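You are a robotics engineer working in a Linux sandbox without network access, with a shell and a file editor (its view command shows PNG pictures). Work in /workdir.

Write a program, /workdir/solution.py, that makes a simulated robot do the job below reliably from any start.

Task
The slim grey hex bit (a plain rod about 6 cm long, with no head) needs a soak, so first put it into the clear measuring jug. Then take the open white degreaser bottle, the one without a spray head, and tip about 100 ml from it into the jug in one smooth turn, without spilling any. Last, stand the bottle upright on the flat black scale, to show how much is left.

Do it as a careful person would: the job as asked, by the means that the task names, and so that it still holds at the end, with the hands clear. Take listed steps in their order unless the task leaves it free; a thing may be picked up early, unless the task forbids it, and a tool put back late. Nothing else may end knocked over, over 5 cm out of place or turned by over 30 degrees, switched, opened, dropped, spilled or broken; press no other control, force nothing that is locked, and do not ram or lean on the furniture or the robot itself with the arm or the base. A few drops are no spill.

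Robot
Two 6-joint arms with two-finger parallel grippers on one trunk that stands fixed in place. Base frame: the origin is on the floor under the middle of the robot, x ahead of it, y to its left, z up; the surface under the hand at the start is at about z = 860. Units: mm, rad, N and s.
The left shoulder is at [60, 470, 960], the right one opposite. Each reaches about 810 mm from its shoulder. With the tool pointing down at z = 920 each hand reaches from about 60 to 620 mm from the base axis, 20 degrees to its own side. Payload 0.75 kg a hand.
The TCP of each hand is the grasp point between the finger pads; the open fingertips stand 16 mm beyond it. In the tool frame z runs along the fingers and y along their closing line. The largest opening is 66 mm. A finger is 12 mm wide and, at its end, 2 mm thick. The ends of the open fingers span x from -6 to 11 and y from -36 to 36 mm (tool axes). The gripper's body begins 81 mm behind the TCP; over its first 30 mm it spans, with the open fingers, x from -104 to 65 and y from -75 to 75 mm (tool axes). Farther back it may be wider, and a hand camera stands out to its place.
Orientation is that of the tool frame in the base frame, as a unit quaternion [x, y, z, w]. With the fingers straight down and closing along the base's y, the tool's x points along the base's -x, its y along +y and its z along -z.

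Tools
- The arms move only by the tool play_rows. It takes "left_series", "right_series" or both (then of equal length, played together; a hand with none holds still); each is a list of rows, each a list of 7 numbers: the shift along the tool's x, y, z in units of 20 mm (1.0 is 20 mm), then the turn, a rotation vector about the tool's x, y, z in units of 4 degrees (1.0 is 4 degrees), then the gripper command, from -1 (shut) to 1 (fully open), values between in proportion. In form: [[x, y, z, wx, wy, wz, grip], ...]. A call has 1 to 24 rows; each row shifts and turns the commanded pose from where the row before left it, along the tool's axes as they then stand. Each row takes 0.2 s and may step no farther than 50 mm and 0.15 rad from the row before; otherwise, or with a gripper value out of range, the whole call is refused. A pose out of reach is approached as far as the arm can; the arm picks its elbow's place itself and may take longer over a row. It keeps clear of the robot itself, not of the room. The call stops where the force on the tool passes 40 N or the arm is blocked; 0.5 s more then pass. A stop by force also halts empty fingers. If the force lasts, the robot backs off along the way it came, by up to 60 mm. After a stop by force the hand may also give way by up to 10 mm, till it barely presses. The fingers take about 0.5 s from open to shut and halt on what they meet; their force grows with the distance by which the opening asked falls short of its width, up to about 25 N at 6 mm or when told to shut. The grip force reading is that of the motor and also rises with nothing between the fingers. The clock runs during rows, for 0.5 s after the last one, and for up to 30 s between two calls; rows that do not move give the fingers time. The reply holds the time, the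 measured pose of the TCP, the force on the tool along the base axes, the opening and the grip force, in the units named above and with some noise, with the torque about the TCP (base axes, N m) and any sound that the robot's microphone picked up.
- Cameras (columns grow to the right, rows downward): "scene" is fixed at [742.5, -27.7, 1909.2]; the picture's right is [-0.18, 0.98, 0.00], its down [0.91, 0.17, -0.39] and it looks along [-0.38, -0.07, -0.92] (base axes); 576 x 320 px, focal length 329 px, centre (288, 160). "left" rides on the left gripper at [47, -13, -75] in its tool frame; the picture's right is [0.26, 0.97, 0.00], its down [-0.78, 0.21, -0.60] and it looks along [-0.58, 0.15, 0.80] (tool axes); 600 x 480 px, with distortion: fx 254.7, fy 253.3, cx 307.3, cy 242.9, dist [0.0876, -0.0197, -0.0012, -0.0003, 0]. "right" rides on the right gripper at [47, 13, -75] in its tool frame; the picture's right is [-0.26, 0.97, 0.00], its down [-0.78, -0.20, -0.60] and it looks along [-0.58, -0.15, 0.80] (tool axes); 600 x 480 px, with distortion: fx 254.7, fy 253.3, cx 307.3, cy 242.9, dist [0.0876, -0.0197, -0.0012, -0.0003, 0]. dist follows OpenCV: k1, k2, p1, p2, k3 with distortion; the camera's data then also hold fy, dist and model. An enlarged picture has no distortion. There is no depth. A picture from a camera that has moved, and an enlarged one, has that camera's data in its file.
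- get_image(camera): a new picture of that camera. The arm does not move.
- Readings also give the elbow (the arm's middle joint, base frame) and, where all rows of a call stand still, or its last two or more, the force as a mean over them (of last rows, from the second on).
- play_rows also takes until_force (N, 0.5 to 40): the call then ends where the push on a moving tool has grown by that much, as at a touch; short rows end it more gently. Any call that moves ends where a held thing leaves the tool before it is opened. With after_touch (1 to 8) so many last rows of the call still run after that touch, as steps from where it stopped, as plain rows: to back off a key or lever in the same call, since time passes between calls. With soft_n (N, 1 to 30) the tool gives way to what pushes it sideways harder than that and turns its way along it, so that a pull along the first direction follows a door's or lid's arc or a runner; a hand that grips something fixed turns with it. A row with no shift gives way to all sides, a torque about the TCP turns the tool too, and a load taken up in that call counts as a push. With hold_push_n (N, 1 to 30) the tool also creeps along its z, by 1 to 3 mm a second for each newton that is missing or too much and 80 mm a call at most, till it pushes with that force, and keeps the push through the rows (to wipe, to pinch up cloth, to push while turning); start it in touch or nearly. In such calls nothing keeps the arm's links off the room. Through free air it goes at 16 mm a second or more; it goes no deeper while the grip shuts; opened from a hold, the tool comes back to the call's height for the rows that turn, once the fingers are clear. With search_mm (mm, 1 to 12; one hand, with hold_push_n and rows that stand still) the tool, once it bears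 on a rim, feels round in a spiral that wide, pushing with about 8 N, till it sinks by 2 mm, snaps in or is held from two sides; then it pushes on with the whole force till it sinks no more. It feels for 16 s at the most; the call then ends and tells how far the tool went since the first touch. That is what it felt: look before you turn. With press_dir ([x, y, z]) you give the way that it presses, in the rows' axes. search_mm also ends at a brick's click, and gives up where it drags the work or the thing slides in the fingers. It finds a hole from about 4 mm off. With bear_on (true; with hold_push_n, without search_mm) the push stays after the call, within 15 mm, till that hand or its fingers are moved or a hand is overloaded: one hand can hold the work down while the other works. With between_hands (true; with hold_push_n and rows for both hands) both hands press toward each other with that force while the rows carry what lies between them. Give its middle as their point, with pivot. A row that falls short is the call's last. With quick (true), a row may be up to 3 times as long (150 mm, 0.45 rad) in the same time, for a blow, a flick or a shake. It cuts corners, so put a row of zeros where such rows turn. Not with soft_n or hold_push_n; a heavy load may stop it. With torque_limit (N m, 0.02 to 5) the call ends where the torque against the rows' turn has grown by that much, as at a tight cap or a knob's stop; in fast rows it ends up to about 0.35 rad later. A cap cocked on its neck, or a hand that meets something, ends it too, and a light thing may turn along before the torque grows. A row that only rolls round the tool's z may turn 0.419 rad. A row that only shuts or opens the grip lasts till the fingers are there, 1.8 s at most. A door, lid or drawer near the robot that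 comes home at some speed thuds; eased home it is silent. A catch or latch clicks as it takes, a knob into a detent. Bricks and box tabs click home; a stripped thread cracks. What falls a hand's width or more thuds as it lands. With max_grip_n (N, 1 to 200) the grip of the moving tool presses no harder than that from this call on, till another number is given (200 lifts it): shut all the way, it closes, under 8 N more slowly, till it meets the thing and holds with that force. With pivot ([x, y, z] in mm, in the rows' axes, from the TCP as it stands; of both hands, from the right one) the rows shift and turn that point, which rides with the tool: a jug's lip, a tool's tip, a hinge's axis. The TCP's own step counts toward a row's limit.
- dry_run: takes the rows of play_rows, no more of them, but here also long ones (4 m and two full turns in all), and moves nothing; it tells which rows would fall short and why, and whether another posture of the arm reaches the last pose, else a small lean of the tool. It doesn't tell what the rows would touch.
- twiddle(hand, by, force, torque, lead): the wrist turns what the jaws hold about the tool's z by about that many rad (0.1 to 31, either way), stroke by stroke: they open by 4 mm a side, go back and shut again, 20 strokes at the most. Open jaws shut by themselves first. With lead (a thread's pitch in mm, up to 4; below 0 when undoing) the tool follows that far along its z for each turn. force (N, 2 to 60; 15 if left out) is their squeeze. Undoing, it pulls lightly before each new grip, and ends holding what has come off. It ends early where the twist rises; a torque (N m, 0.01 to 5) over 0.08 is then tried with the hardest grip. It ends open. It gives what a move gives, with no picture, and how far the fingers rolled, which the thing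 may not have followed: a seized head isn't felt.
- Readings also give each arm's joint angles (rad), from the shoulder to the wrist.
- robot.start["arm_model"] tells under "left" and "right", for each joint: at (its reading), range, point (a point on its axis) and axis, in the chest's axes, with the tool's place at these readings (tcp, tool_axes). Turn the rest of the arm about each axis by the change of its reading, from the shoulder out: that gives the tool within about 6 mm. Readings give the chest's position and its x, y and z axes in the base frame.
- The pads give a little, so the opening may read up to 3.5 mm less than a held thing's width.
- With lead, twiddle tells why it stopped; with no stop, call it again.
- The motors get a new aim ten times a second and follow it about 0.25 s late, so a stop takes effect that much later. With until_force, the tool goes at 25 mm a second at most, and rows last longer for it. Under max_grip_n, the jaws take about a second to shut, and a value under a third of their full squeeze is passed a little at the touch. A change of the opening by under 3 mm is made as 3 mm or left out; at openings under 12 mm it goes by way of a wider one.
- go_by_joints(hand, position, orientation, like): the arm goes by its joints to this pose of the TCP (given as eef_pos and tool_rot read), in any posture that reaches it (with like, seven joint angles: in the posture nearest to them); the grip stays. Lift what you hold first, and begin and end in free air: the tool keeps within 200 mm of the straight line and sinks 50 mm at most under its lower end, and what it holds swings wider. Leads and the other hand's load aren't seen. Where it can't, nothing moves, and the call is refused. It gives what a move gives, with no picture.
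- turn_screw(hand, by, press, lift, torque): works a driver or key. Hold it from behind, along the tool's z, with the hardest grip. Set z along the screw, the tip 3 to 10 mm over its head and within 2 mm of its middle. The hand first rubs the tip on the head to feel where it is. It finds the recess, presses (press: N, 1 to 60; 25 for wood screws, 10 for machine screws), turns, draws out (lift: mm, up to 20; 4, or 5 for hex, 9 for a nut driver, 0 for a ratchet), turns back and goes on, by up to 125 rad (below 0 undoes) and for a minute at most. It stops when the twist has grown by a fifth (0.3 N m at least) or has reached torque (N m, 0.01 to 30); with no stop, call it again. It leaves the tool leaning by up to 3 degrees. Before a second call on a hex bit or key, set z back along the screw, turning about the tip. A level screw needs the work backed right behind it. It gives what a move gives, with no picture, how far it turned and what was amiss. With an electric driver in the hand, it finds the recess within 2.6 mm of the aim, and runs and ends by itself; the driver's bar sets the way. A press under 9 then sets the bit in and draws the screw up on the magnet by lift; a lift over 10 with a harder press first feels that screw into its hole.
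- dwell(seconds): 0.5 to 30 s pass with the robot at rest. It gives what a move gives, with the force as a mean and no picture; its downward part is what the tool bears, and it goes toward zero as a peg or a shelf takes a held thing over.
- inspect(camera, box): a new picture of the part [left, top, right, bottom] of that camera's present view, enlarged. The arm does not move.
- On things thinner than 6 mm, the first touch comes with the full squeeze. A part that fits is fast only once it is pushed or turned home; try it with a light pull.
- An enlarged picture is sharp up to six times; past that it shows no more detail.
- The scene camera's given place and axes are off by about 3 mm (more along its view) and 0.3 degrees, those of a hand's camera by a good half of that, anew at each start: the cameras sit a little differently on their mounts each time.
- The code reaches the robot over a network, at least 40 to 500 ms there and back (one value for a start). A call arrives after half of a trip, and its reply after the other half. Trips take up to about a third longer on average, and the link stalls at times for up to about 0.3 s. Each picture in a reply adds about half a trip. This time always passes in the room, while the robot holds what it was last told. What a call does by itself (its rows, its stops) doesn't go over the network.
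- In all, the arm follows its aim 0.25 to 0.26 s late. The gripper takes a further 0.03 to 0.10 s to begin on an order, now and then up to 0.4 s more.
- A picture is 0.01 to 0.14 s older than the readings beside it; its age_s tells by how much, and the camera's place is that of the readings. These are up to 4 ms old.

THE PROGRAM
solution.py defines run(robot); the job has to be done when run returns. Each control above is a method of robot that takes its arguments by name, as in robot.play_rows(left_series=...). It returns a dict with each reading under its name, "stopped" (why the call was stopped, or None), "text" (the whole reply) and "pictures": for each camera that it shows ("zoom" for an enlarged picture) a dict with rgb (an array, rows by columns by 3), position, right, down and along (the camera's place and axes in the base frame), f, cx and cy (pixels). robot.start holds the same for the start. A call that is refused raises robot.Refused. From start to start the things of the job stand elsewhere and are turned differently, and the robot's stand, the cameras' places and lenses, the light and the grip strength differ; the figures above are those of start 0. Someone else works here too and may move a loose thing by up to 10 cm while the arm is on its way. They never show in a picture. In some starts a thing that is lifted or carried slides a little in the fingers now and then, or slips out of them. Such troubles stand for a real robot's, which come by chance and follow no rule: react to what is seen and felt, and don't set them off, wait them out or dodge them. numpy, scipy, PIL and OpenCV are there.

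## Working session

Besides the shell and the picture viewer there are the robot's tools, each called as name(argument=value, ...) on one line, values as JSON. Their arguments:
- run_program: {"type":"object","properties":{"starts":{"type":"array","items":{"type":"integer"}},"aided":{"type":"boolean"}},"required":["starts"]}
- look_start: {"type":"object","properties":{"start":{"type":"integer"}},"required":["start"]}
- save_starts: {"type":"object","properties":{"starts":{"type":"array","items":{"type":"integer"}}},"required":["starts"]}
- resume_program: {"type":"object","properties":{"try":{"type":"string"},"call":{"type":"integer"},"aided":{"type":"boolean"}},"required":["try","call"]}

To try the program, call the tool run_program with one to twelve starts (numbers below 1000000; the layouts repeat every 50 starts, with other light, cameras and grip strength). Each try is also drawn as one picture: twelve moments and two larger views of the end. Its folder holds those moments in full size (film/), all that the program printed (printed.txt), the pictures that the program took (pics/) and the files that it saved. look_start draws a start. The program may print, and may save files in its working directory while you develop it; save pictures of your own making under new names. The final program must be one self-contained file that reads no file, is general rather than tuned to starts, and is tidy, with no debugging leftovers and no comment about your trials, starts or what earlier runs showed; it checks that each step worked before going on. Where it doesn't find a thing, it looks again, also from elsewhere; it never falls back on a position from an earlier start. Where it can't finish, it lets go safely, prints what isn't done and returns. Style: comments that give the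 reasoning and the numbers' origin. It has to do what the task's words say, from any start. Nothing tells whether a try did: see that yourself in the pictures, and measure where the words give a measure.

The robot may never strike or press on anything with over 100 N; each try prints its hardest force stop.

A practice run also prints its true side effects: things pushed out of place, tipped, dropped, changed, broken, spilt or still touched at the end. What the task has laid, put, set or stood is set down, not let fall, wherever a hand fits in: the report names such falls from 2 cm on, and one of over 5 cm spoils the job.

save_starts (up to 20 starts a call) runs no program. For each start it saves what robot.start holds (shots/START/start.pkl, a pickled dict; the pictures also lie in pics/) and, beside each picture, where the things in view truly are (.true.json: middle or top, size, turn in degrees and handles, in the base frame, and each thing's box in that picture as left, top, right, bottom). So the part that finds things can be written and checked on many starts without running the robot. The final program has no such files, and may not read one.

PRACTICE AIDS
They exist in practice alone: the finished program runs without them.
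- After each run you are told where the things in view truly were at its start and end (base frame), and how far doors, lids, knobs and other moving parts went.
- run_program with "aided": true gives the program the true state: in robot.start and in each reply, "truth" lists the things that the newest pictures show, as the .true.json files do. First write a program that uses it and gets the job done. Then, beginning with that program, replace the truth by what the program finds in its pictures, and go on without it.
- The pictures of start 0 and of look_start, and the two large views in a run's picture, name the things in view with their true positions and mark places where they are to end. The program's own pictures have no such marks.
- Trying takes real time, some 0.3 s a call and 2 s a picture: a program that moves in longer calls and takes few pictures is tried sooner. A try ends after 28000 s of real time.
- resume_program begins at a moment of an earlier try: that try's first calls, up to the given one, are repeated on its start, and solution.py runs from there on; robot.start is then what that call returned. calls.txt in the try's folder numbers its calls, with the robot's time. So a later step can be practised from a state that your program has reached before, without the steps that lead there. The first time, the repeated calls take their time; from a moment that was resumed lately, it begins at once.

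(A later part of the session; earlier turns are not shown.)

```bash
cd /workdir; ls; ls dev runs shots; cat dev/lib0.py
```

```text
dev
pics
runs
shots
solution.py
start0
tab.py
dev:
e1.py
grid.py
lib0.py
mont.py
plot.py
prof.py
prof2.py
t.py
vis.py

runs:
002_start1
003_start1
004_start1
005_start1
006_start1
007_start1
007_start5
008_start1
009_start1
010_start8
011_start8
012_start8

shots:
0
1
10
11
12
13
14
15
16
17
18
19
2
3
4
5
6
7
8
9
import numpy as np, json, time, math
import cv2
from PIL import Image
from scipy.spatial.transform import Rotation as Rot
np.set_printoptions(precision=2,suppress=True,linewidth=160)
def unit(v):
    v=np.asarray(v,float); return v/np.linalg.norm(v)
def rv(v): return Rot.from_rotvec(np.asarray(v,float)).as_matrix()
def logR(R): return Rot.from_matrix(R).as_rotvec()
def proj(p,X):
    d=np.array(X,float)-p['position']; z=d@p['along']
    x=(d@p['right'])/z; y=(d@p['down'])/z
    if 'dist' in p:
        k1,k2,p1,p2,k3=p['dist']; r2=x*x+y*y; g=1+k1*r2+k2*r2*r2
        x,y=x*g+2*p1*x*y+p2*(r2+2*x*x), y*g+p1*(r2+2*y*y)+2*p2*x*y
    return np.stack([p['cx']+p['f']*x,p['cy']+p.get('fy',p['f'])*y],-1)
def toolR(az,pitch,roll=0.):
    """az heading of tool z, pitch below horizontal (90=down), roll about z; degrees"""
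    az,pitch,roll=np.radians([az,pitch,roll])
    z=np.array([np.cos(az)*np.cos(pitch),np.sin(az)*np.cos(pitch),-np.sin(pitch)])
    y=np.array([-np.sin(az),np.cos(az),0]); x=np.cross(y,z)
    return np.c_[x,y,z]@rv([0,0,roll])
class Arm:
    def __init__(s,robot,side):
        s.r=robot; s.side=side; s.last=robot.start; s.p,s.R=s.read(robot.start); s.g=1.
        s.sh=np.array([60,470 if side=='left' else -470,960.])
    def read(s,r=None):
        r=r or s.last
        return np.array(r[s.side+'_eef_pos'],float),Rot.from_quat(r[s.side+'_tool_rot']).as_matrix()
    def play(s,poses,g=None,**kw):
        if g is not None: s.g=g
        for i in range(0,len(poses),24):
            rows=[]
            for p,R in poses[i:i+24]:
                rows.append([*map(float,s.R.T@(p-s.p)/20),*map(float,np.degrees(logR(s.R.T@R))/4),s.g]); s.p,s.R=np.array(p,float),R
            s.last=s.r.play_rows(**{s.side+'_series':rows},**kw)
            if s.last['stopped']: print('STOPPED',s.last['stopped']); break
        s.show(); return s.last
    def show(s):
        p,R=s.read(); L=s.last; k=s.side+'_'
        print('t',L['t'],s.side,'cmd',s.p,'err',p-s.p,'rerr',np.degrees(logR(R@s.R.T)),'F',L[k+'force'],L.get(k+'mean force'),'M',L[k+'moment'],'gap',L[k+'finger_gap'],L[k+'grasp_force'],'q',L[k+'joint angles'],list(L['pictures']))
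    def move(s,p,R=None,step=30,rstep=6.5,g=None,hold=0,**kw):
        p=np.array(p,float); R=s.R if R is None else R
        w=logR(s.R.T@R); n=max(1,int(np.ceil(max(np.linalg.norm(p-s.p)/step,np.degrees(np.linalg.norm(w))/rstep))))
        P=[(s.p+(p-s.p)*k/n,s.R@rv(w*k/n)) for k in range(1,n+1)]
        return s.play(P+[P[-1]]*hold,g,**kw)
    def grip(s,g,n=3,**kw): return s.play([(s.p,s.R)]*n,g,**kw)
    def az(s,p): return np.degrees(np.arctan2(p[1]-s.sh[1],p[0]-s.sh[0]))
def thing(r,name):
    for t in r['truth']:
        if t['name']==name: return t
def zoom(robot,cam,pic,X,half):
    u=proj(pic,X); h,w=pic['rgb'].shape[:2]; hy=half*h/w
    b=[int(max(0,u[0]-half)),int(max(0,u[1]-hy)),int(min(w,u[0]+half)),int(min(h,u[1]+hy))]
    return robot.inspect(camera=cam,box=b)['pictures']['zoom']
def snap(robot,cam): return robot.get_image(camera=cam)['pictures'][cam]
def Rz(a): return rv([0,0,a])
def Ry(a): return rv([0,a,0])
LIM=np.array([[-3.05,3.05],[-1.815,1.2217],[0.035,3.106],[-3.054,3.054],[-1.8326,2.199],[-3.054,3.054]])
def fk(sh,q):
    A=Rz(q[0]); w=sh+A@(Ry(q[1])@[60,0,300]+Ry(q[1]+q[2])@[0,0,300])
    R=A@Ry(q[1]+q[2])@Rz(q[3])@Ry(q[4])@Rz(q[5]); return w+200*R[:,2],R
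def ik(sh,p,R):
    w=p-200*R[:,2]-sh; r=np.hypot(w[0],w[1]); d=np.hypot(r,w[2]); L1=305.94;L2=300.
    if d>L1+L2 or d<60: return []
    q0=np.arctan2(w[1],w[0]); a=np.arccos((L1*L1+d*d-L2*L2)/(2*L1*d)); b=np.arccos((L2*L2+d*d-L1*L1)/(2*L2*d))
    t=np.arctan2(r,w[2]); q1=t-a-np.arctan2(60,300); f=t+b; M=(Rz(q0)@Ry(f)).T@R
    out=[]
    for s in(1,-1):
        q4=s*np.arccos(np.clip(M[2,2],-1,1)); q3=np.arctan2(s*M[1,2],s*M[0,2]); q5=np.arctan2(s*M[2,1],-s*M[2,0])
        out.append(np.array([q0,q1,f-q1,q3,q4,q5]))
    return out
def okq(q,m=0.03): return bool(np.all(q>LIM[:,0]+m) and np.all(q<LIM[:,1]-m))
def readq(r,side):
    q=np.array(r[side+'_joint angles'])[[0,1,3,4,5,6]]
    return q*([-1,1,1,-1,1,-1] if side=='left' else 1)
def q7(q,side):
    q=np.array(q)*([-1,1,1,-1,1,-1] if side=='left' else 1); return [float(x) for x in (q[0],q[1],0,*q[2:])]
def near(sh,p,R,q):
    S=ik(sh,p,R)
    if not S: return None
    S=[s+2*np.pi*np.round((q-s)/(2*np.pi)) for s in S]
    return min(S,key=lambda s:np.abs(s-q).sum())
class Arm(Arm):
    def go(s,p,R,branch=None):
        p=np.array(p,float); q=readq(s.last,s.side); S=[x for x in ik(s.sh,p,R) if okq(x)]
        if branch is not None: S=[x for x in S if np.sign(x[4])==branch]
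        assert S,('unreachable',p,ik(s.sh,p,R))
        t=min(S,key=lambda x:np.abs(x-q).sum())
        s.last=s.r.go_by_joints(hand=s.side,position=[float(x) for x in p],orientation=[float(x) for x in Rot.from_matrix(R).as_quat()],like=q7(t,s.side))
        s.p,s.R=p,R
        if s.last['stopped']: print('STOPPED',s.last['stopped'])
        print('go',t); s.show(); return s.last
    def play(s,poses,g=None,**kw):
        q=readq(s.last,s.side)
        for p,R in poses:
            q=near(s.sh,np.array(p,float),R,q); assert q is not None and okq(q,0.01),('path',p,q)
        r=super().play(poses,g,**kw)
        if r['stopped'] and 'measured one' in r['stopped']: s.p,s.R=s.read()
        return r
LAG_POS=np.array([3,-3,3,5,4,5])*1e-3; LAG_NEG=np.array([-3,-42,-10,-7,-5,-5])*1e-3
class Arm(Arm):
    def q(s): return near(s.sh,*s.read(),readq(s.last,s.side))
    def qc(s): return near(s.sh,s.p,s.R,readq(s.last,s.side))
    def follow(s,poses,g=None,**kw):
        q=s.q(); lag=s.qc()-q; out=[]; c=s.qc()
        for p,R in poses:
            qn=near(s.sh,np.array(p,float),R,q); assert qn is not None,p
            d=qn-q; k=np.clip(np.abs(d)/.002-.3,0,1)
            lag=lag+k*(np.where(d>0,np.maximum(LAG_POS+s.sag,np.minimum(lag,LAG_POS+s.sag+.004)),np.minimum(LAG_NEG+s.sag,np.maximum(lag,LAG_NEG+s.sag-.004)))-lag)
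            P=fk(s.sh,qn+lag); P0=fk(s.sh,c)
            if np.linalg.norm(P[0]-P0[0])>48 or np.linalg.norm(logR(P0[1].T@P[1]))>.145: out.append(fk(s.sh,(qn+lag+c)/2))
            out.append(P); q=qn; c=qn+lag
        return s.play(out,g,**kw)
    sag=np.zeros(6)
    def line(s,p,R=None,step=20,rstep=5,tol=1.5,tries=3,relax=False,**kw):
        p=np.array(p,float); sh=s.show; s.show=lambda:None
        R=s.read()[1] if R is None else R
        for i in range(tries):
            p0,R0=s.read(); w=logR(R0.T@R)
            if i and np.linalg.norm(p-p0)<tol and np.linalg.norm(w)<.012: break
            n=max(1,int(np.ceil(max(np.linalg.norm(p-p0)/step,np.degrees(np.linalg.norm(w))/rstep))))
            r=s.follow([(p0+(p-p0)*k/n,R0@rv(w*k/n)) for k in range(1,n+1)],**kw)
            if r['stopped']: break
        if relax and not r['stopped']: s.play([fk(s.sh,s.q()+s.sag+(LAG_POS+LAG_NEG)/2*np.array([1,.7,1,1,1,1]))])
        s.show=sh; p0,R0=s.read(); k=s.side+'_'
        print('t',s.last['t'],'line',p,'err',p0-p,np.degrees(logR(R0@R.T)),'n',i,'lag',(1000*(s.qc()-s.q())).round(),'F',s.last[k+'force'],'M',s.last[k+'moment'],'gap',s.last[k+'finger_gap'])
        return s.last
def tb(r):
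    t=thing(r,'degreaser bottle'); return t and (t['centre'],t['tilt'],t['foot_top_z'])
def grab_bottle(robot,a,top,az,pitch=0,depth=6,hz=179):
    R=toolR(az,pitch,180); u=R[:,2]; neck=top-[0,0,188-hz]; ax=UP
    a.go(neck-90*u+[0,0,30],R)
    for d in(45,25):
        p=snap(robot,a.side); o,ax,qual,n=fit_outline(View(p),bottle_outline,neck-hz*ax,ax,reach=30,anchor=170)
        z=zoom(robot,a.side,p,o+150*ax,150); o,ax,qual,n=fit_outline(View(z),bottle_outline,o,ax,reach=0,anchor=170)
        neck=o+hz*ax; print('neck',neck,np.degrees(ax[:2]),qual)
        R=rv(np.cross(UP,ax))@toolR(az,pitch,180); u=R[:,2]
        a.line(neck-d*u,R)
    a.line(neck-depth*u,R,step=8,tol=1.5,relax=True)
    snap(robot,a.side)
    a.grip(-1,5); print(tb(a.last)); return R
```

```bash
cd /workdir; cat dev/vis.py; cat dev/prof.py dev/mont.py dev/plot.py tab.py
```

```text
UP=np.array([0,0,1.])
class View:
    def __init__(s,pic):
        s.rgb=np.ascontiguousarray(pic['rgb']); s.pos=np.array(pic['position'],float)
        u,_,vt=np.linalg.svd(np.c_[pic['right'],pic['down'],pic['along']]); s.R=u@vt
        s.f=np.array([pic['f'],pic.get('fy',pic['f'])],float); s.c=np.array([pic['cx'],pic['cy']])-.5
        s.dist=np.array(pic['dist'],float) if pic.get('dist') is not None else None
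        s.size=np.array(s.rgb.shape[1::-1])
    def project(s,P):
        d=(np.asarray(P,float)-s.pos)@s.R; z=np.maximum(d[...,2],1e-3); x=d[...,0]/z; y=d[...,1]/z
        if s.dist is not None:
            k1,k2,p1,p2,_=s.dist; r2=np.minimum(x*x+y*y,3.); g=1+k1*r2+k2*r2*r2
            x,y=x*g+2*p1*x*y+p2*(r2+2*x*x),y*g+p1*(r2+2*y*y)+2*p2*x*y
        return np.stack([x,y],-1)*s.f+s.c
    def rays(s,uv):
        uv=np.asarray(uv,float); xy=(uv.reshape(-1,2)-s.c)/s.f
        if s.dist is not None: xy=cv2.undistortPoints(xy[:,None],np.eye(3),s.dist)[:,0]
        d=np.c_[xy,np.ones(len(xy))]@s.R.T
        return (d/np.linalg.norm(d,axis=1)[:,None]).reshape(uv.shape[:-1]+(3,))
    def at_height(s,uv,z):
        d=s.rays(uv); return s.pos+d*((z-s.pos[2])/d[...,2:])
    def inside(s,uv,m=2): return np.all((uv>m)&(uv<s.size-1-m),-1)
def sample(img,uv):
    uv=np.asarray(uv,np.float32); flat=uv.reshape(-1,2); n=len(flat); pad=np.zeros((-n%1024,2),np.float32)
    out=cv2.remap(img,np.r_[flat,pad].reshape(-1,1024,2),None,cv2.INTER_LINEAR,borderMode=cv2.BORDER_REPLICATE)
    return out.reshape((-1,)+img.shape[2:])[:n].reshape(uv.shape[:-1]+img.shape[2:])
def frame_of(axis):
    z=unit(axis); x=unit(np.cross([0,1,0] if abs(z[1])<.9 else [1,0,0],z)); return np.c_[x,np.cross(z,x),z]
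BR=np.array([(0,0),(31,0),(34,2),(35,6),(35,127),(34.6,131),(33.4,135),(14.8,166),(14,169),(14,188)],float)
def circle(r,z,n):
    a=np.arange(n)*2*np.pi/n; c,s=np.cos(a),np.sin(a)
    return np.c_[r*c,r*s,np.full(n,float(z))],np.c_[-s,c,np.zeros(n)]
def hidden(P,cam,skip=1.0):
    """points of the bottle frame that the bottle's own solid hides from cam"""
    d=cam-P; d/=np.linalg.norm(d,axis=1)[:,None]
    Q=P[:,None]+d[:,None]*np.r_[2:30:2,30:200:6][None,:,None]
    r=np.hypot(Q[...,0],Q[...,1]); rr=np.interp(Q[...,2],BR[1:,1],BR[1:,0],left=0,right=0)
    return (r<rr-skip).any(1)
def bottle_outline(cam):
    """outline points in the bottle's frame (origin at the foot), their tangents"""
    P=[];T=[]
    def add(p,t): P.append(p);T.append(t)
    D=np.hypot(cam[0],cam[1]); b=np.arctan2(cam[1],cam[0])
    z=np.r_[10:126:4,136:166:2.5,175:187:2]; r=np.interp(z,BR[1:,1],BR[1:,0]); k=np.interp(z+.5,BR[1:,1],BR[1:,0])-np.interp(z-.5,BR[1:,1],BR[1:,0])
    c=(r+k*(cam[2]-z))/max(D,1e-3); ok=np.abs(c)<1
    for sg in(1,-1):
        a=b+sg*np.arccos(c[ok]); add(np.c_[r[ok]*np.cos(a),r[ok]*np.sin(a),z[ok]],sg*np.c_[k[ok]*np.cos(a),k[ok]*np.sin(a),np.ones(ok.sum())])
    # rounded shoulder and foot seen end on
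    for lo,hi in((127,135),(0.2,6)):
        zz=np.linspace(lo,hi,17); rr=np.interp(zz,BR[1:,1],BR[1:,0]); p,t=circle(1,0,40)
        Q=np.stack([p[:,:1]*rr,p[:,1:2]*rr,np.broadcast_to(zz,(40,17))],-1); d=Q-cam; n=np.cross(t[:,None],d); n/=np.linalg.norm(n,axis=2)[...,None]
        kk=np.gradient(rr,zz); N=np.stack([p[:,:1]+0*kk,p[:,1:2]+0*kk,np.broadcast_to(-kk,(40,17))],-1); s=(N*d).sum(2)
        ch=s[:,1:]*s[:,:-1]<0; i=ch.argmax(1); ok2=ch.any(1); add(Q[np.arange(40),i][ok2],t[ok2])
    p,t=circle(16.9,171,36); facing=(p[:,:2]*(cam-p)[:,:2]).sum(1)>0; above=cam[2]>171
    p[:,2]=np.where(facing==above,170.2,171.8); add(p,t)
    if cam[2]>195:
        add(*circle(12.7,188,30)); p,t=circle(14,188,30); far=(p[:,:2]*(cam-p)[:,:2]).sum(1)<0; add(p[far],t[far])
    if cam[2]>178:
        p,t=circle(14,171.9,30); near_=(p[:,:2]*(cam-p)[:,:2]).sum(1)>.3*14*D; add(p[near_],t[near_])
    P=np.concatenate(P);T=np.concatenate(T); ok=~hidden(P,cam)
    return P[ok],T[ok]
def features(rgb,sigma):
    a=np.log(cv2.GaussianBlur(rgb.astype(np.float32),(0,0),sigma)+12)
    return np.dstack([a.mean(2)*.6,(a[...,0]-a[...,2])*1.5,(a[...,1]-(a[...,0]+a[...,2])/2)*2.5]).astype(np.float32)
def in_picture(view,P,T,o,A):
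    W=o+P@A.T; uv=view.project(W); t=view.project(W+.1*T@A.T)-uv; t/=np.linalg.norm(t,axis=1)[:,None]+1e-9
    return uv,np.c_[t[:,1],-t[:,0]]
def fit_outline(view,outline,o,axis,reach=25,tilt=6,free=None,depth=(.88,.94,1,1.06,1.13),anchor=0,dbg=None):
    A=frame_of(axis); o=np.array(o,float); o0=o+anchor*A[:,2]; z0=A[:,2].copy()
    def points():
        P,T=outline(A.T@(view.pos-o)); uv,n=in_picture(view,P,T,o,A); return P,T,uv,n
    px=view.f[0]/np.linalg.norm(o0-view.pos)
    if reach>2:
        st=max(1.,px*1.0); F=features(view.rgb,max(1.,st*.8)); gx=cv2.Sobel(F,-1,1,0,scale=st/8); gy=cv2.Sobel(F,-1,0,1,scale=st/8)
        G=np.dstack([(gx*gx).sum(2),(gx*gy).sum(2),(gy*gy).sum(2)]); G/=(G[...,:1]+G[...,2:]+.03**2)
        if free is not None: G*=free[...,None]
        g=np.arange(-reach*px,reach*px+1,st); S=np.stack(np.meshgrid(g,g),-1).reshape(-1,2); best=(-1e9,)
        for k in depth:
            o=view.pos+(o0-view.pos)*k-anchor*A[:,2]; P,T,uv,n=points(); q=uv[None]+S[:,None]
            v=sample(G,q); sc=((v[...,0]*(n[:,0]**2-.5)+2*v[...,1]*n[:,0]*n[:,1]+v[...,2]*(n[:,1]**2-.5))*view.inside(q)).mean(1); i=sc.argmax()
            if sc[i]>best[0]: best=(sc[i],k,S[i])
        o=view.pos+view.rays(view.project(o0)+best[2])*np.linalg.norm(o0-view.pos)*best[1]-anchor*A[:,2]
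    F=features(view.rgb,max(.8,px*.2))
    for w in(5,5,3.5,3.5,2,2,1.2,1.,.8):
        wp=max(2.5,w*px); P,T,uv,n=points(); ok=view.inside(uv,3)
        if free is not None: ok&=sample(free,uv)>.9
        P,T,uv,n=P[ok],T[ok],uv[ok],n[ok]
        if len(P)<12: return None
        s=np.linspace(-wp,wp,2*int(wp*1.5)+1); q=uv[:,None]+s[None,:,None]*n[:,None]; h=max(.8,px*.25)
        e=np.linalg.norm(sample(F,q+h*n[:,None])-sample(F,q-h*n[:,None]),axis=2)
        peak=np.zeros(e.shape,bool); peak[:,1:-1]=(e[:,1:-1]>=e[:,:-2])&(e[:,1:-1]>e[:,2:])
        sc=e/(e+.1)*peak*np.exp(-.5*(s/wp*1.3)**2); i=np.clip(sc.argmax(1),1,len(s)-2); j=np.arange(len(i))
        a,b,c=e[j,i-1],e[j,i],e[j,i+1]; off=s[i]+np.clip(.5*(a-c)/np.minimum(a-2*b+c,-1e-9),-.5,.5)*(s[1]-s[0]); wt=np.clip(b/.1,0,1)*peak[j,i]
        tgt=uv+off[:,None]*n
        def moved(x):
            B=rv(A[:,:2]@x[3:]/100)@A; return o+x[:3]+anchor*(A-B)[:,2],B
        def res(x):
            o2,B=moved(x); return ((view.project(o2+P@B.T)-tgt)*n).sum(1)/px
        x=np.zeros(5); r0=res(x); J=np.stack([(res(.05*d)-r0)/.05 for d in np.eye(5)],1); sg=max(.3*w,.5/px)
        prior=np.diag([1e-4]*3+[(1/(100*np.radians(tilt)))**2]*2); x0=np.r_[0,0,0,100*A[:,:2].T@np.cross(A[:,2],z0)]
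        for _ in range(6):
            r=r0+J@x; W=wt/(1+(r/sg)**2)**2/(2*sg)**2
            x=np.linalg.solve((J.T*W)@J+prior,-(J.T*W)@r0+prior@x0)
        o,A=moved(x)
    good=(np.abs(r0+J@x)<max(.5,.8/px))*wt
    if dbg is not None:
        im=view.rgb.copy(); P,T,uv,n=points()
        for u in uv: cv2.circle(im,tuple(np.round(u*8).astype(int)),8,(255,0,0),-1,8,3)
        dbg.append(im)
    return o,A[:,2],good.mean(),len(good)
exec(open('dev/lib0.py').read())
import sys; sys.path.insert(0,'dev')
from mont import mont; from grid import grid
from scipy.optimize import least_squares
def load(f):
    d=json.load(open(f+'.json')); d={k:(np.array(v) if isinstance(v,list) else v) for k,v in d.items()}
    d['rgb']=np.array(Image.open(f+'.png').convert('RGB')); return d
def rays(p,uv):
    uv=np.array(uv,float).reshape(-1,2)
    if 'dist' in p:
        K=np.array([[p['f'],0,p['cx']],[0,p['fy'],p['cy']],[0,0,1.]]); xy=cv2.undistortPoints(uv[:,None],K,p['dist'])[:,0]
    else: xy=(uv-[p['cx'],p['cy']])/p['f']
    d=xy[:,:1]*p['right']+xy[:,1:]*p['down']+p['along']; return d/np.linalg.norm(d,axis=1)[:,None]
if __name__=='__main__':
  D='runs/006_start1/pics/'
  mont([grid(D+'027_zoom.png',(270,220,550,480),3),grid(D+'026_right.png',(280,0,420,300),3,10),grid(D+'024_zoom.png',(260,0,600,480),2)],3)
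import sys,glob
from PIL import Image, ImageDraw
def mont(fs,cols,out='/workdir/pics/m.png',scale=1.0):
    ims=[Image.open(f).convert('RGB') if isinstance(f,str) else Image.fromarray(f) for f in fs]
    w=max(i.width for i in ims); h=max(i.height for i in ims)
    W=Image.new('RGB',(w*cols,h*((len(ims)+cols-1)//cols)))
    for i,im in enumerate(ims):
        if isinstance(fs[i],str): ImageDraw.Draw(im).text((3,3),fs[i].split('/')[-1][:-4],fill=(255,0,255))
        W.paste(im,(w*(i%cols),h*(i//cols)))
    if scale!=1: W=W.resize((int(W.width*scale),int(W.height*scale)),Image.LANCZOS)
    W.save(out)
if __name__=='__main__':
    mont(sys.argv[3:],int(sys.argv[1]),scale=float(sys.argv[2]))
import numpy as np, cv2
def plot(series,w=400,h=260,title='',lines=False,xr=None,yr=None):
    im=np.full((h,w,3),255,np.uint8); X=np.concatenate([np.asarray(s[0],float) for s in series]); Y=np.concatenate([np.asarray(s[1],float) for s in series])
    x0,x1=xr or (np.nanmin(X),np.nanmax(X)+1e-9); y0,y1=yr or (np.nanmin(Y),np.nanmax(Y)+1e-9)
    f=lambda x,y:(int(45+(x-x0)/(x1-x0)*(w-55)),int(h-22-(y-y0)/(y1-y0)*(h-42)))
    for t in np.linspace(0,1,5):
        x=x0+t*(x1-x0); y=y0+t*(y1-y0); cv2.line(im,f(x,y0),f(x,y1),(225,225,225)); cv2.line(im,f(x0,y),f(x1,y),(225,225,225))
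        cv2.putText(im,'%.3g'%x,(f(x,y0)[0]-15,h-6),0,.35,(0,0,0)); cv2.putText(im,'%.3g'%y,(0,f(x0,y)[1]+4),0,.35,(0,0,0))
    C=[(220,0,0),(0,0,220),(0,150,0),(200,130,0),(150,0,180),(0,160,180),(90,90,90),(255,100,160)]
    for i,(x,y) in enumerate(series):
        P=[f(a,b) for a,b in zip(x,y) if np.isfinite(b)]
        for p in P: cv2.circle(im,p,1 if lines else 2,C[i%8],-1)
        if lines:
            for a,b in zip(P,P[1:]): cv2.line(im,a,b,C[i%8],1,16)
    cv2.putText(im,title,(50,13),0,.45,(0,0,0)); return im
import json,pickle,glob,sys,numpy as np
for s in sorted(int(p.split('/')[1]) for p in glob.glob('shots/*/')):
    T={}
    for c in ['scene','left','right']:
        for t in json.load(open(f'shots/{s}/pics/000_{c}.true.json'))['things']: T.setdefault(t['name'],t)
    d=pickle.load(open(f'shots/{s}/start.pkl','rb'))
    g=lambda n,k:T.get(n,{}).get(k)
    print(s,'bit',g('long hex bit','centre'),g('long hex bit','yaw'),'bot',g('degreaser bottle','centre'),g('degreaser bottle','size'),'jug',g('jug','top'),g('jug','yaw'),g('measuring jug','size'),'sc',g('kitchen scale pan','top'),g('kitchen scale pan','yaw'))
    p=d['pictures']['scene']
    print('     cam',p['position'],p['along'],p['f'],p['rgb'].shape,'L',d['left_eef_pos'],'R',d['right_eef_pos'],d['chest position'])
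```

```bash
cd /workdir; python3 tab.py; cat dev/e1.py; cat shots/0/pics/000_scene.true.json | head -c 3000; ls runs/*/pics | head -150 | tr '\n' ' '
```

```text
0 bit [356.0, -50.0, 865.0] -90.0 bot [476.0, -136.0, 954.0] [70.0, 70.0, 188.0] jug [368.0, 158.0, 864.0] 102.0 [173.0, 120.0, 145.0] sc [638.0, 50.0, 878.0] -90.0
     cam [ 742.5  -27.7 1909.2] [-0.3816 -0.07   -0.9217] 329.4 (320, 576, 3) L [247.2, 152.2, 1212.1] R [300.3, -470.3, 1158.2] [-0.2, 0.1, 960.0]
1 bit [356.0, -50.0, 865.0] -90.0 bot [384.0, -130.0, 954.0] [70.0, 70.0, 188.0] jug [352.0, 129.0, 864.0] -35.0 [173.0, 120.0, 145.0] sc [638.0, 50.0, 878.0] -90.0
     cam [  37.3   34.2 1970.7] [ 0.3679 -0.0345 -0.9292] 417.1 (320, 576, 3) L [300.2, 469.8, 1158.5] R [301.0, -469.7, 1158.0] [0.2, -0.1, 960.0]
2 bit [306.0, -50.0, 865.0] -90.0 bot [303.0, -129.0, 954.0] [70.0, 70.0, 188.0] jug [362.0, 194.0, 864.0] -74.0 [173.0, 120.0, 145.0] sc [588.0, 50.0, 878.0] -90.0
     cam [ 706.  -106.9 1902.5] [-0.4067  0.014  -0.9134] 330.3 (320, 576, 3) L [289.8, 205.1, 1212.2] R [300.6, -470.4, 1158.4] [0.0, 0.2, 960.0]
3 bit [306.0, 50.0, 865.0] -90.0 bot [313.0, -65.0, 954.0] [70.0, 70.0, 188.0] jug [297.0, 216.0, 864.0] -147.0 [173.0, 120.0, 145.0] sc [588.0, 150.0, 878.0] -90.0
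     cam [ 641.3  -26.8 1951.8] [-0.3258 -0.0459 -0.9443] 326.5 (320, 576, 3) L [276.0, 222.8, 1213.2] R [300.3, -470.2, 1158.0] [0.2, -0.1, 960.0]
4 bit [406.0, 50.0, 865.0] -90.0 bot [503.0, -156.0, 954.0] [70.0, 70.0, 188.0] jug [408.0, 165.0, 864.0] 87.0 [173.0, 120.0, 145.0] sc [688.0, 150.0, 878.0] -90.0
     cam [ 537.6 -281.2 2009.7] [-0.0929  0.3268 -0.9405] 439.6 (320, 576, 3) L [300.2, 470.5, 1158.1] R [300.5, -470.2, 1158.1] [0.2, 0.1, 960.0]
5 bit [306.0, -50.0, 865.0] -90.0 bot [332.0, -141.0, 954.0] [70.0, 70.0, 188.0] jug [309.0, 153.0, 864.0] -39.0 [173.0, 120.0, 145.0] sc [588.0, 50.0, 878.0] -90.0
     cam [ 342.7 -268.4 1997.5] [-0.0266  0.3253 -0.9452] 439.6 (320, 576, 3) L [300.8, 469.8, 1157.9] R [300.4, -469.9, 1158.0] [-0.1, -0.0, 960.0]
6 bit [406.0, 0.0, 865.0] -90.0 bot [518.0, -160.0, 954.0] [70.0, 70.0, 188.0] jug [465.0, 245.0, 864.0] 95.0 [173.0, 120.0, 145.0] sc [688.0, 100.0, 878.0] -90.0
     cam [ 517.4 -112.3 1998.2] [-0.1059  0.1916 -0.9757] 372.4 (320, 576, 3) L [286.2, 208.5, 1212.2] R [300.4, -470.6, 1158.5] [-0.1, -0.2, 960.0]
7 bit [306.0, -150.0, 865.0] -90.0 bot [439.0, -327.0, 954.0] [70.0, 70.0, 188.0] jug [341.0, -9.0, 864.0] 77.0 [173.0, 120.0, 145.0] sc [588.0, -50.0, 878.0] -90.0
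     cam [ 381.  -263.2 2310.8] [-0.0285  0.1223 -0.9921] 439.6 (320, 576, 3) L [300.6, 469.8, 1158.4] R [305.4, -286.4, 1213.0] [-0.2, 0.2, 960.1]
8 bit [306.0, -50.0, 865.0] -90.0 bot [311.0, -188.0, 954.0] [70.0, 70.0, 188.0] jug [333.0, 92.0, 864.0] 157.0 [173.0, 120.0, 145.0] sc [588.0, 50.0, 878.0] -90.0
     cam [ 234.7 -120.5 2021.3] [ 0.0246  0.1372 -0.9902] 439.6 (320, 576, 3) L [300.5, 469.7, 1157.5] R [300.5, -470.2, 1158.6] [-0.0, -0.0, 960.1]
9 bit [356.0, 0.0, 865.0] -90.0 bot [390.0, -135.0, 954.0] [70.0, 70.0, 188.0] jug [423.0, 143.0, 864.0] 95.0 [173.0, 120.0, 145.0] sc [638.0, 100.0, 878.0] -90.0
     cam [ 465.6  -80.9 2040.5] [-0.128   0.1206 -0.9844] 439.6 (320, 576, 3) L [300.7, 469.8, 1158.2] R [300.4, -470.2, 1158.4] [-0.1, -0.0, 960.0]
10 bit [306.0, -50.0, 865.0] -90.0 bot [412.0, -109.0, 954.0] [70.0, 70.0, 188.0] jug [323.0, 206.0, 864.0] -128.0 [173.0, 120.0, 145.0] sc [588.0, 50.0, 878.0] -90.0
     cam [ 351.3 -127.8 2025.7] [-0.0287  0.2046 -0.9784] 439.6 (320, 576, 3) L [300.4, 470.0, 1158.2] R [300.7, -470.5, 1158.0] [0.2, 0.2, 959.9]
11 bit [306.0, -50.0, 865.0] -90.0 bot [429.0, -238.0, 954.0] [70.0, 70.0, 188.0] jug [337.0, 133.0, 864.0] 158.0 [173.0, 120.0, 145.0] sc [588.0, 50.0, 878.0] -90.0
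     cam [ 338.2 -306.7 1983.1] [-0.0093  0.3127 -0.9498] 417.8 (320, 576, 3) L [300.9, 470.2, 1157.6] R [300.4, -470.2, 1158.8] [0.0, -0.1, 959.9]
12 bit [356.0, -50.0, 865.0] -90.0 bot [353.0, -175.0, 954.0] [70.0, 70.0, 188.0] jug [336.0, 168.0, 864.0] 100.0 [173.0, 120.0, 145.0] sc [638.0, 50.0, 878.0] -90.0
     cam [ 433.6 -111.3 2036.1] [-0.1411  0.1628 -0.9765] 393.6 (320, 576, 3) L [300.9, 470.2, 1158.3] R [300.5, -469.9, 1158.2] [0.1, -0.0, 960.0]
13 bit [356.0, 50.0, 865.0] -90.0 bot [408.0, -93.0, 954.0] [70.0, 70.0, 188.0] jug [368.0, 183.0, 864.0] -147.0 [173.0, 120.0, 145.0] sc [638.0, 150.0, 878.0] -90.0
     cam [ 506.5 -153.8 1980. ] [-0.1572  0.2608 -0.9525] 439.6 (320, 576, 3) L [271.5, 227.9, 1212.8] R [300.5, -470.0, 1158.5] [0.0, 0.0, 960.1]
14 bit [306.0, -150.0, 865.0] -90.0 bot [422.0, -200.0, 954.0] [70.0, 70.0, 188.0] jug [310.0, 45.0, 864.0] -18.0 [173.0, 120.0, 145.0] sc [588.0, -50.0, 878.0] -90.0
     cam [ 506.6 -333.2 2265. ] [-0.1653  0.2568 -0.9522] 439.6 (320, 576, 3) L [300.2, 470.1, 1158.4] R [248.1, -150.8, 1211.7] [0.0, 0.1, 960.1]
15 bit [306.0, -50.0, 865.0] -90.0 bot [378.0, -212.0, 954.0] [70.0, 70.0, 188.0] jug [310.0, 136.0, 864.0] -35.0 [173.0, 120.0, 145.0] sc [588.0, 50.0, 878.0] -90.0
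     cam [ 372.7 -305.1 1983.3] [-0.0473  0.3223 -0.9455] 432.5 (320, 576, 3) L [300.4, 470.3, 1158.4] R [300.3, -470.4, 1158.3] [-0.1, 0.0, 960.0]
16 bit [356.0, -50.0, 865.0] -90.0 bot [372.0, -177.0, 954.0] [70.0, 70.0, 188.0] jug [334.0, 140.0, 864.0] 71.0 [173.0, 120.0, 145.0] sc [638.0, 50.0, 878.0] -90.0
     cam [ 320.8 -222.4 2011.3] [ 0.0014  0.2458 -0.9693] 439.6 (320, 576, 3) L [300.6, 470.4, 1157.8] R [300.4, -470.2, 1158.1] [0.0, 0.0, 959.9]
17 bit [356.0, 0.0, 865.0] -90.0 bot [446.0, -83.0, 954.0] [70.0, 70.0, 188.0] jug [312.0, 198.0, 864.0] -54.0 [173.0, 120.0, 145.0] sc [638.0, 100.0, 878.0] -90.0
     cam [ 430.9 -162.6 2001.4] [-0.0779  0.2637 -0.9615] 439.6 (320, 576, 3) L [290.7, 203.6, 1212.3] R [300.6, -469.6, 1159.0] [-0.1, 0.0, 960.1]
18 bit [356.0, -50.0, 865.0] -90.0 bot [473.0, -148.0, 954.0] [70.0, 70.0, 188.0] jug [424.0, 88.0, 864.0] -93.0 [173.0, 120.0, 145.0] sc [638.0, 50.0, 878.0] -90.0
     cam [ 522.8  -87.5 2030.5] [-0.1636  0.098  -0.9817] 413.0 (320, 576, 3) L [300.2, 470.1, 1158.3] R [300.7, -470.5, 1158.2] [-0.0, -0.0, 959.9]
19 bit [356.0, -50.0, 865.0] -90.0 bot [482.0, -208.0, 954.0] [70.0, 70.0, 188.0] jug [325.0, 39.0, 864.0] 6.0 [173.0, 120.0, 145.0] sc [638.0, 50.0, 878.0] -90.0
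     cam [ 455.9 -125.7 2030.9] [-0.0808  0.1252 -0.9888] 401.3 (320, 576, 3) L [300.6, 469.8, 1157.5] R [300.6, -470.3, 1158.3] [0.0, -0.0, 960.0]
def run(robot):
    T=np.array(thing(robot.start,'long hex bit')['centre']); J=np.array(thing(robot.start,'jug')['top']); sc=robot.start['pictures']['scene']
    a=Arm(robot,'left'); a.grip(0)
    a.go([T[0]-30,T[1],1100],toolR(-40,50)); R=toolR(-5,45)
    a.line([T[0]-22,T[1],1000],R);a.line([T[0]-22,T[1],930],R); snap(robot,'left'); zoom(robot,'scene',sc,T,48)
    a.line([T[0]-22,T[1],870],R,step=4,tries=1,until_force=12); snap(robot,'left'); zoom(robot,'scene',sc,T,48)
    a.grip(-1,5); snap(robot,'left')
    a.line([T[0]-22,T[1],1090],R); r=robot.get_image(camera='left'); print(thing(r,'long hex bit'))
    a.line([J[0],J[1],1090],toolR(-55,90)); zoom(robot,'scene',sc,J,68)
    a.line([J[0],J[1],1020],toolR(-55,90)); r=robot.get_image(camera='left'); print(thing(r,'long hex bit'))
    a.grip(-.3,5); print(a.last['text'][-300:]); snap(robot,'left')
    a.line([J[0],J[1],1080],toolR(-55,90))
{"time_s": 0.0, "things": [{"name": "long hex bit", "centre": [356.0, -50.0, 865.0], "size": [11.0, 10.0, 60.0], "yaw": -90.0, "tilt": 90, "foot_top_z": [860.0, 870.0], "box": [301, 168, 306, 185]}, {"name": "jug", "top": [368.0, 158.0, 864.0], "size": [72.0, 72.0], "yaw": 102.0}, {"name": "degreaser bottle", "centre": [476.0, -136.0, 954.0], "size": [70.0, 70.0, 188.0], "yaw": -154.0, "tilt": 0, "foot_top_z": [860.0, 1048.0], "box": [257, 183, 282, 217]}, {"name": "measuring jug", "centre": [365.0, 172.0, 932.0], "size": [173.0, 120.0, 145.0], "yaw": 102.0, "tilt": 0, "foot_top_z": [860.0, 1005.0], "handles": [[349.0, 251.0, 940.0]], "box": [349, 158, 406, 205]}, {"name": "kitchen scale pan", "top": [638.0, 50.0, 878.0], "size": [146.0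, 140.0], "yaw": -90.0}, {"name": "paint brush", "centre": [555.0, -560.0, 868.0], "size": [185.0, 31.0, 17.0], "yaw": -86.0, "tilt": 0, "foot_top_z": [860.0, 877.0], "handles": [[551.0, -505.0, 868.0]], "box": [109, 198, 168, 214]}, {"name": "grease tin", "centre": [585.0, -360.0, 871.0], "size": [85.0, 85.0, 22.0], "yaw": -90.0, "tilt": 0, "foot_top_z": [860.0, 882.0], "box": [179, 211, 210, 241]}, {"name": "rag drawer", "centre": [441.0, -510.0, 734.0], "handles": [[242.0, -510.0, 745.0]], "moves": "slides", "axis": [-1.0, 0.0, 0.0], "now": 0.0, "shut_open": [0.0, 340.0]}]}runs/002_start1/pics: 000_left.json 000_left.png 000_right.json 000_right.png 000_scene.json 000_scene.png  runs/003_start1/pics: 000_left.json 000_left.png 000_right.json 000_right.png 000_scene.json 000_scene.png 001_zoom.json 001_zoom.png 002_zoom.json 002_zoom.png 003_zoom.json 003_zoom.png 004_zoom.json 004_zoom.png 005_left.json 005_left.png  runs/004_start1/pics: 000_left.json 000_left.png 000_right.json 000_right.png 000_scene.json 000_scene.png 007_right.json 007_right.png 008_zoom.json 008_zoom.png 012_right.json 012_right.png 013_zoom.json 013_zoom.png 016_right.json 016_right.png 017_zoom.json 017_zoom.png 021_right.json 021_right.png 022_zoom.json 022_zoom.png 026_right.json 026_right.png 027_zoom.json 027_zoom.png 032_right.json 032_right.png 033_zoom.json 033_zoom.png 034_scene.json 034_scene.png 035_zoom.json 035_zoom.png  runs/005_start1/pics: 000_left.json 000_left.png 000_right.json 000_right.png 000_scene.json 000_scene.png 004_right.json 004_right.png 005_zoom.json 005_zoom.png 007_right.json 007_right.png 008_zoom.json 008_zoom.png 011_right.json 011_right.png 012_zoom.json 012_zoom.png 014_right.json 014_right.png 015_zoom.json 015_zoom.png 017_right.json 017_right.png 019_zoom.json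 019_zoom.png 021_right.json 021_right.png 022_zoom.json 022_zoom.png 028_right.json 028_right.png 029_zoom.json 029_zoom.png 032_right.json 032_right.png 033_zoom.json 033_zoom.png 034_scene.json 034_scene.png 035_zoom.json 035_zoom.png  runs/006_start1/pics: 000_left.json 000_left.png 000_right.json 000_right.png 000_scene.json 000_scene.png 003_right.json 003_right.png 004_zoom.json 004_zoom.png 007_right.json 007_right.png 008_zoom.json 008_zoom.png 011_right.json 011_right.png 012_zoom.json 012_zoom.png 014_right.json 014_right.png 015_zoom.json 015_zoom.png 018_right.json 018_right.png 019_zoom.json 019_zoom.png 022_right.json 022_right.png 024_zoom.json 024_zoom.png 026_right.json 026_right.png 027_zoom.json 027_zoom.png 030_right.json 030_right.png 031_zoom.json 031_zoom.png 033_right.json 033_right.png 034_zoom.json 034_zoom.png 035_scene.json 
```

```bash
cd /workdir; python3 dev/mont.py 3 1 shots/{0,1,2,3,4,5,6,7,8,9,10,11}/pics/000_scene.png
```

```text
(no output)
```

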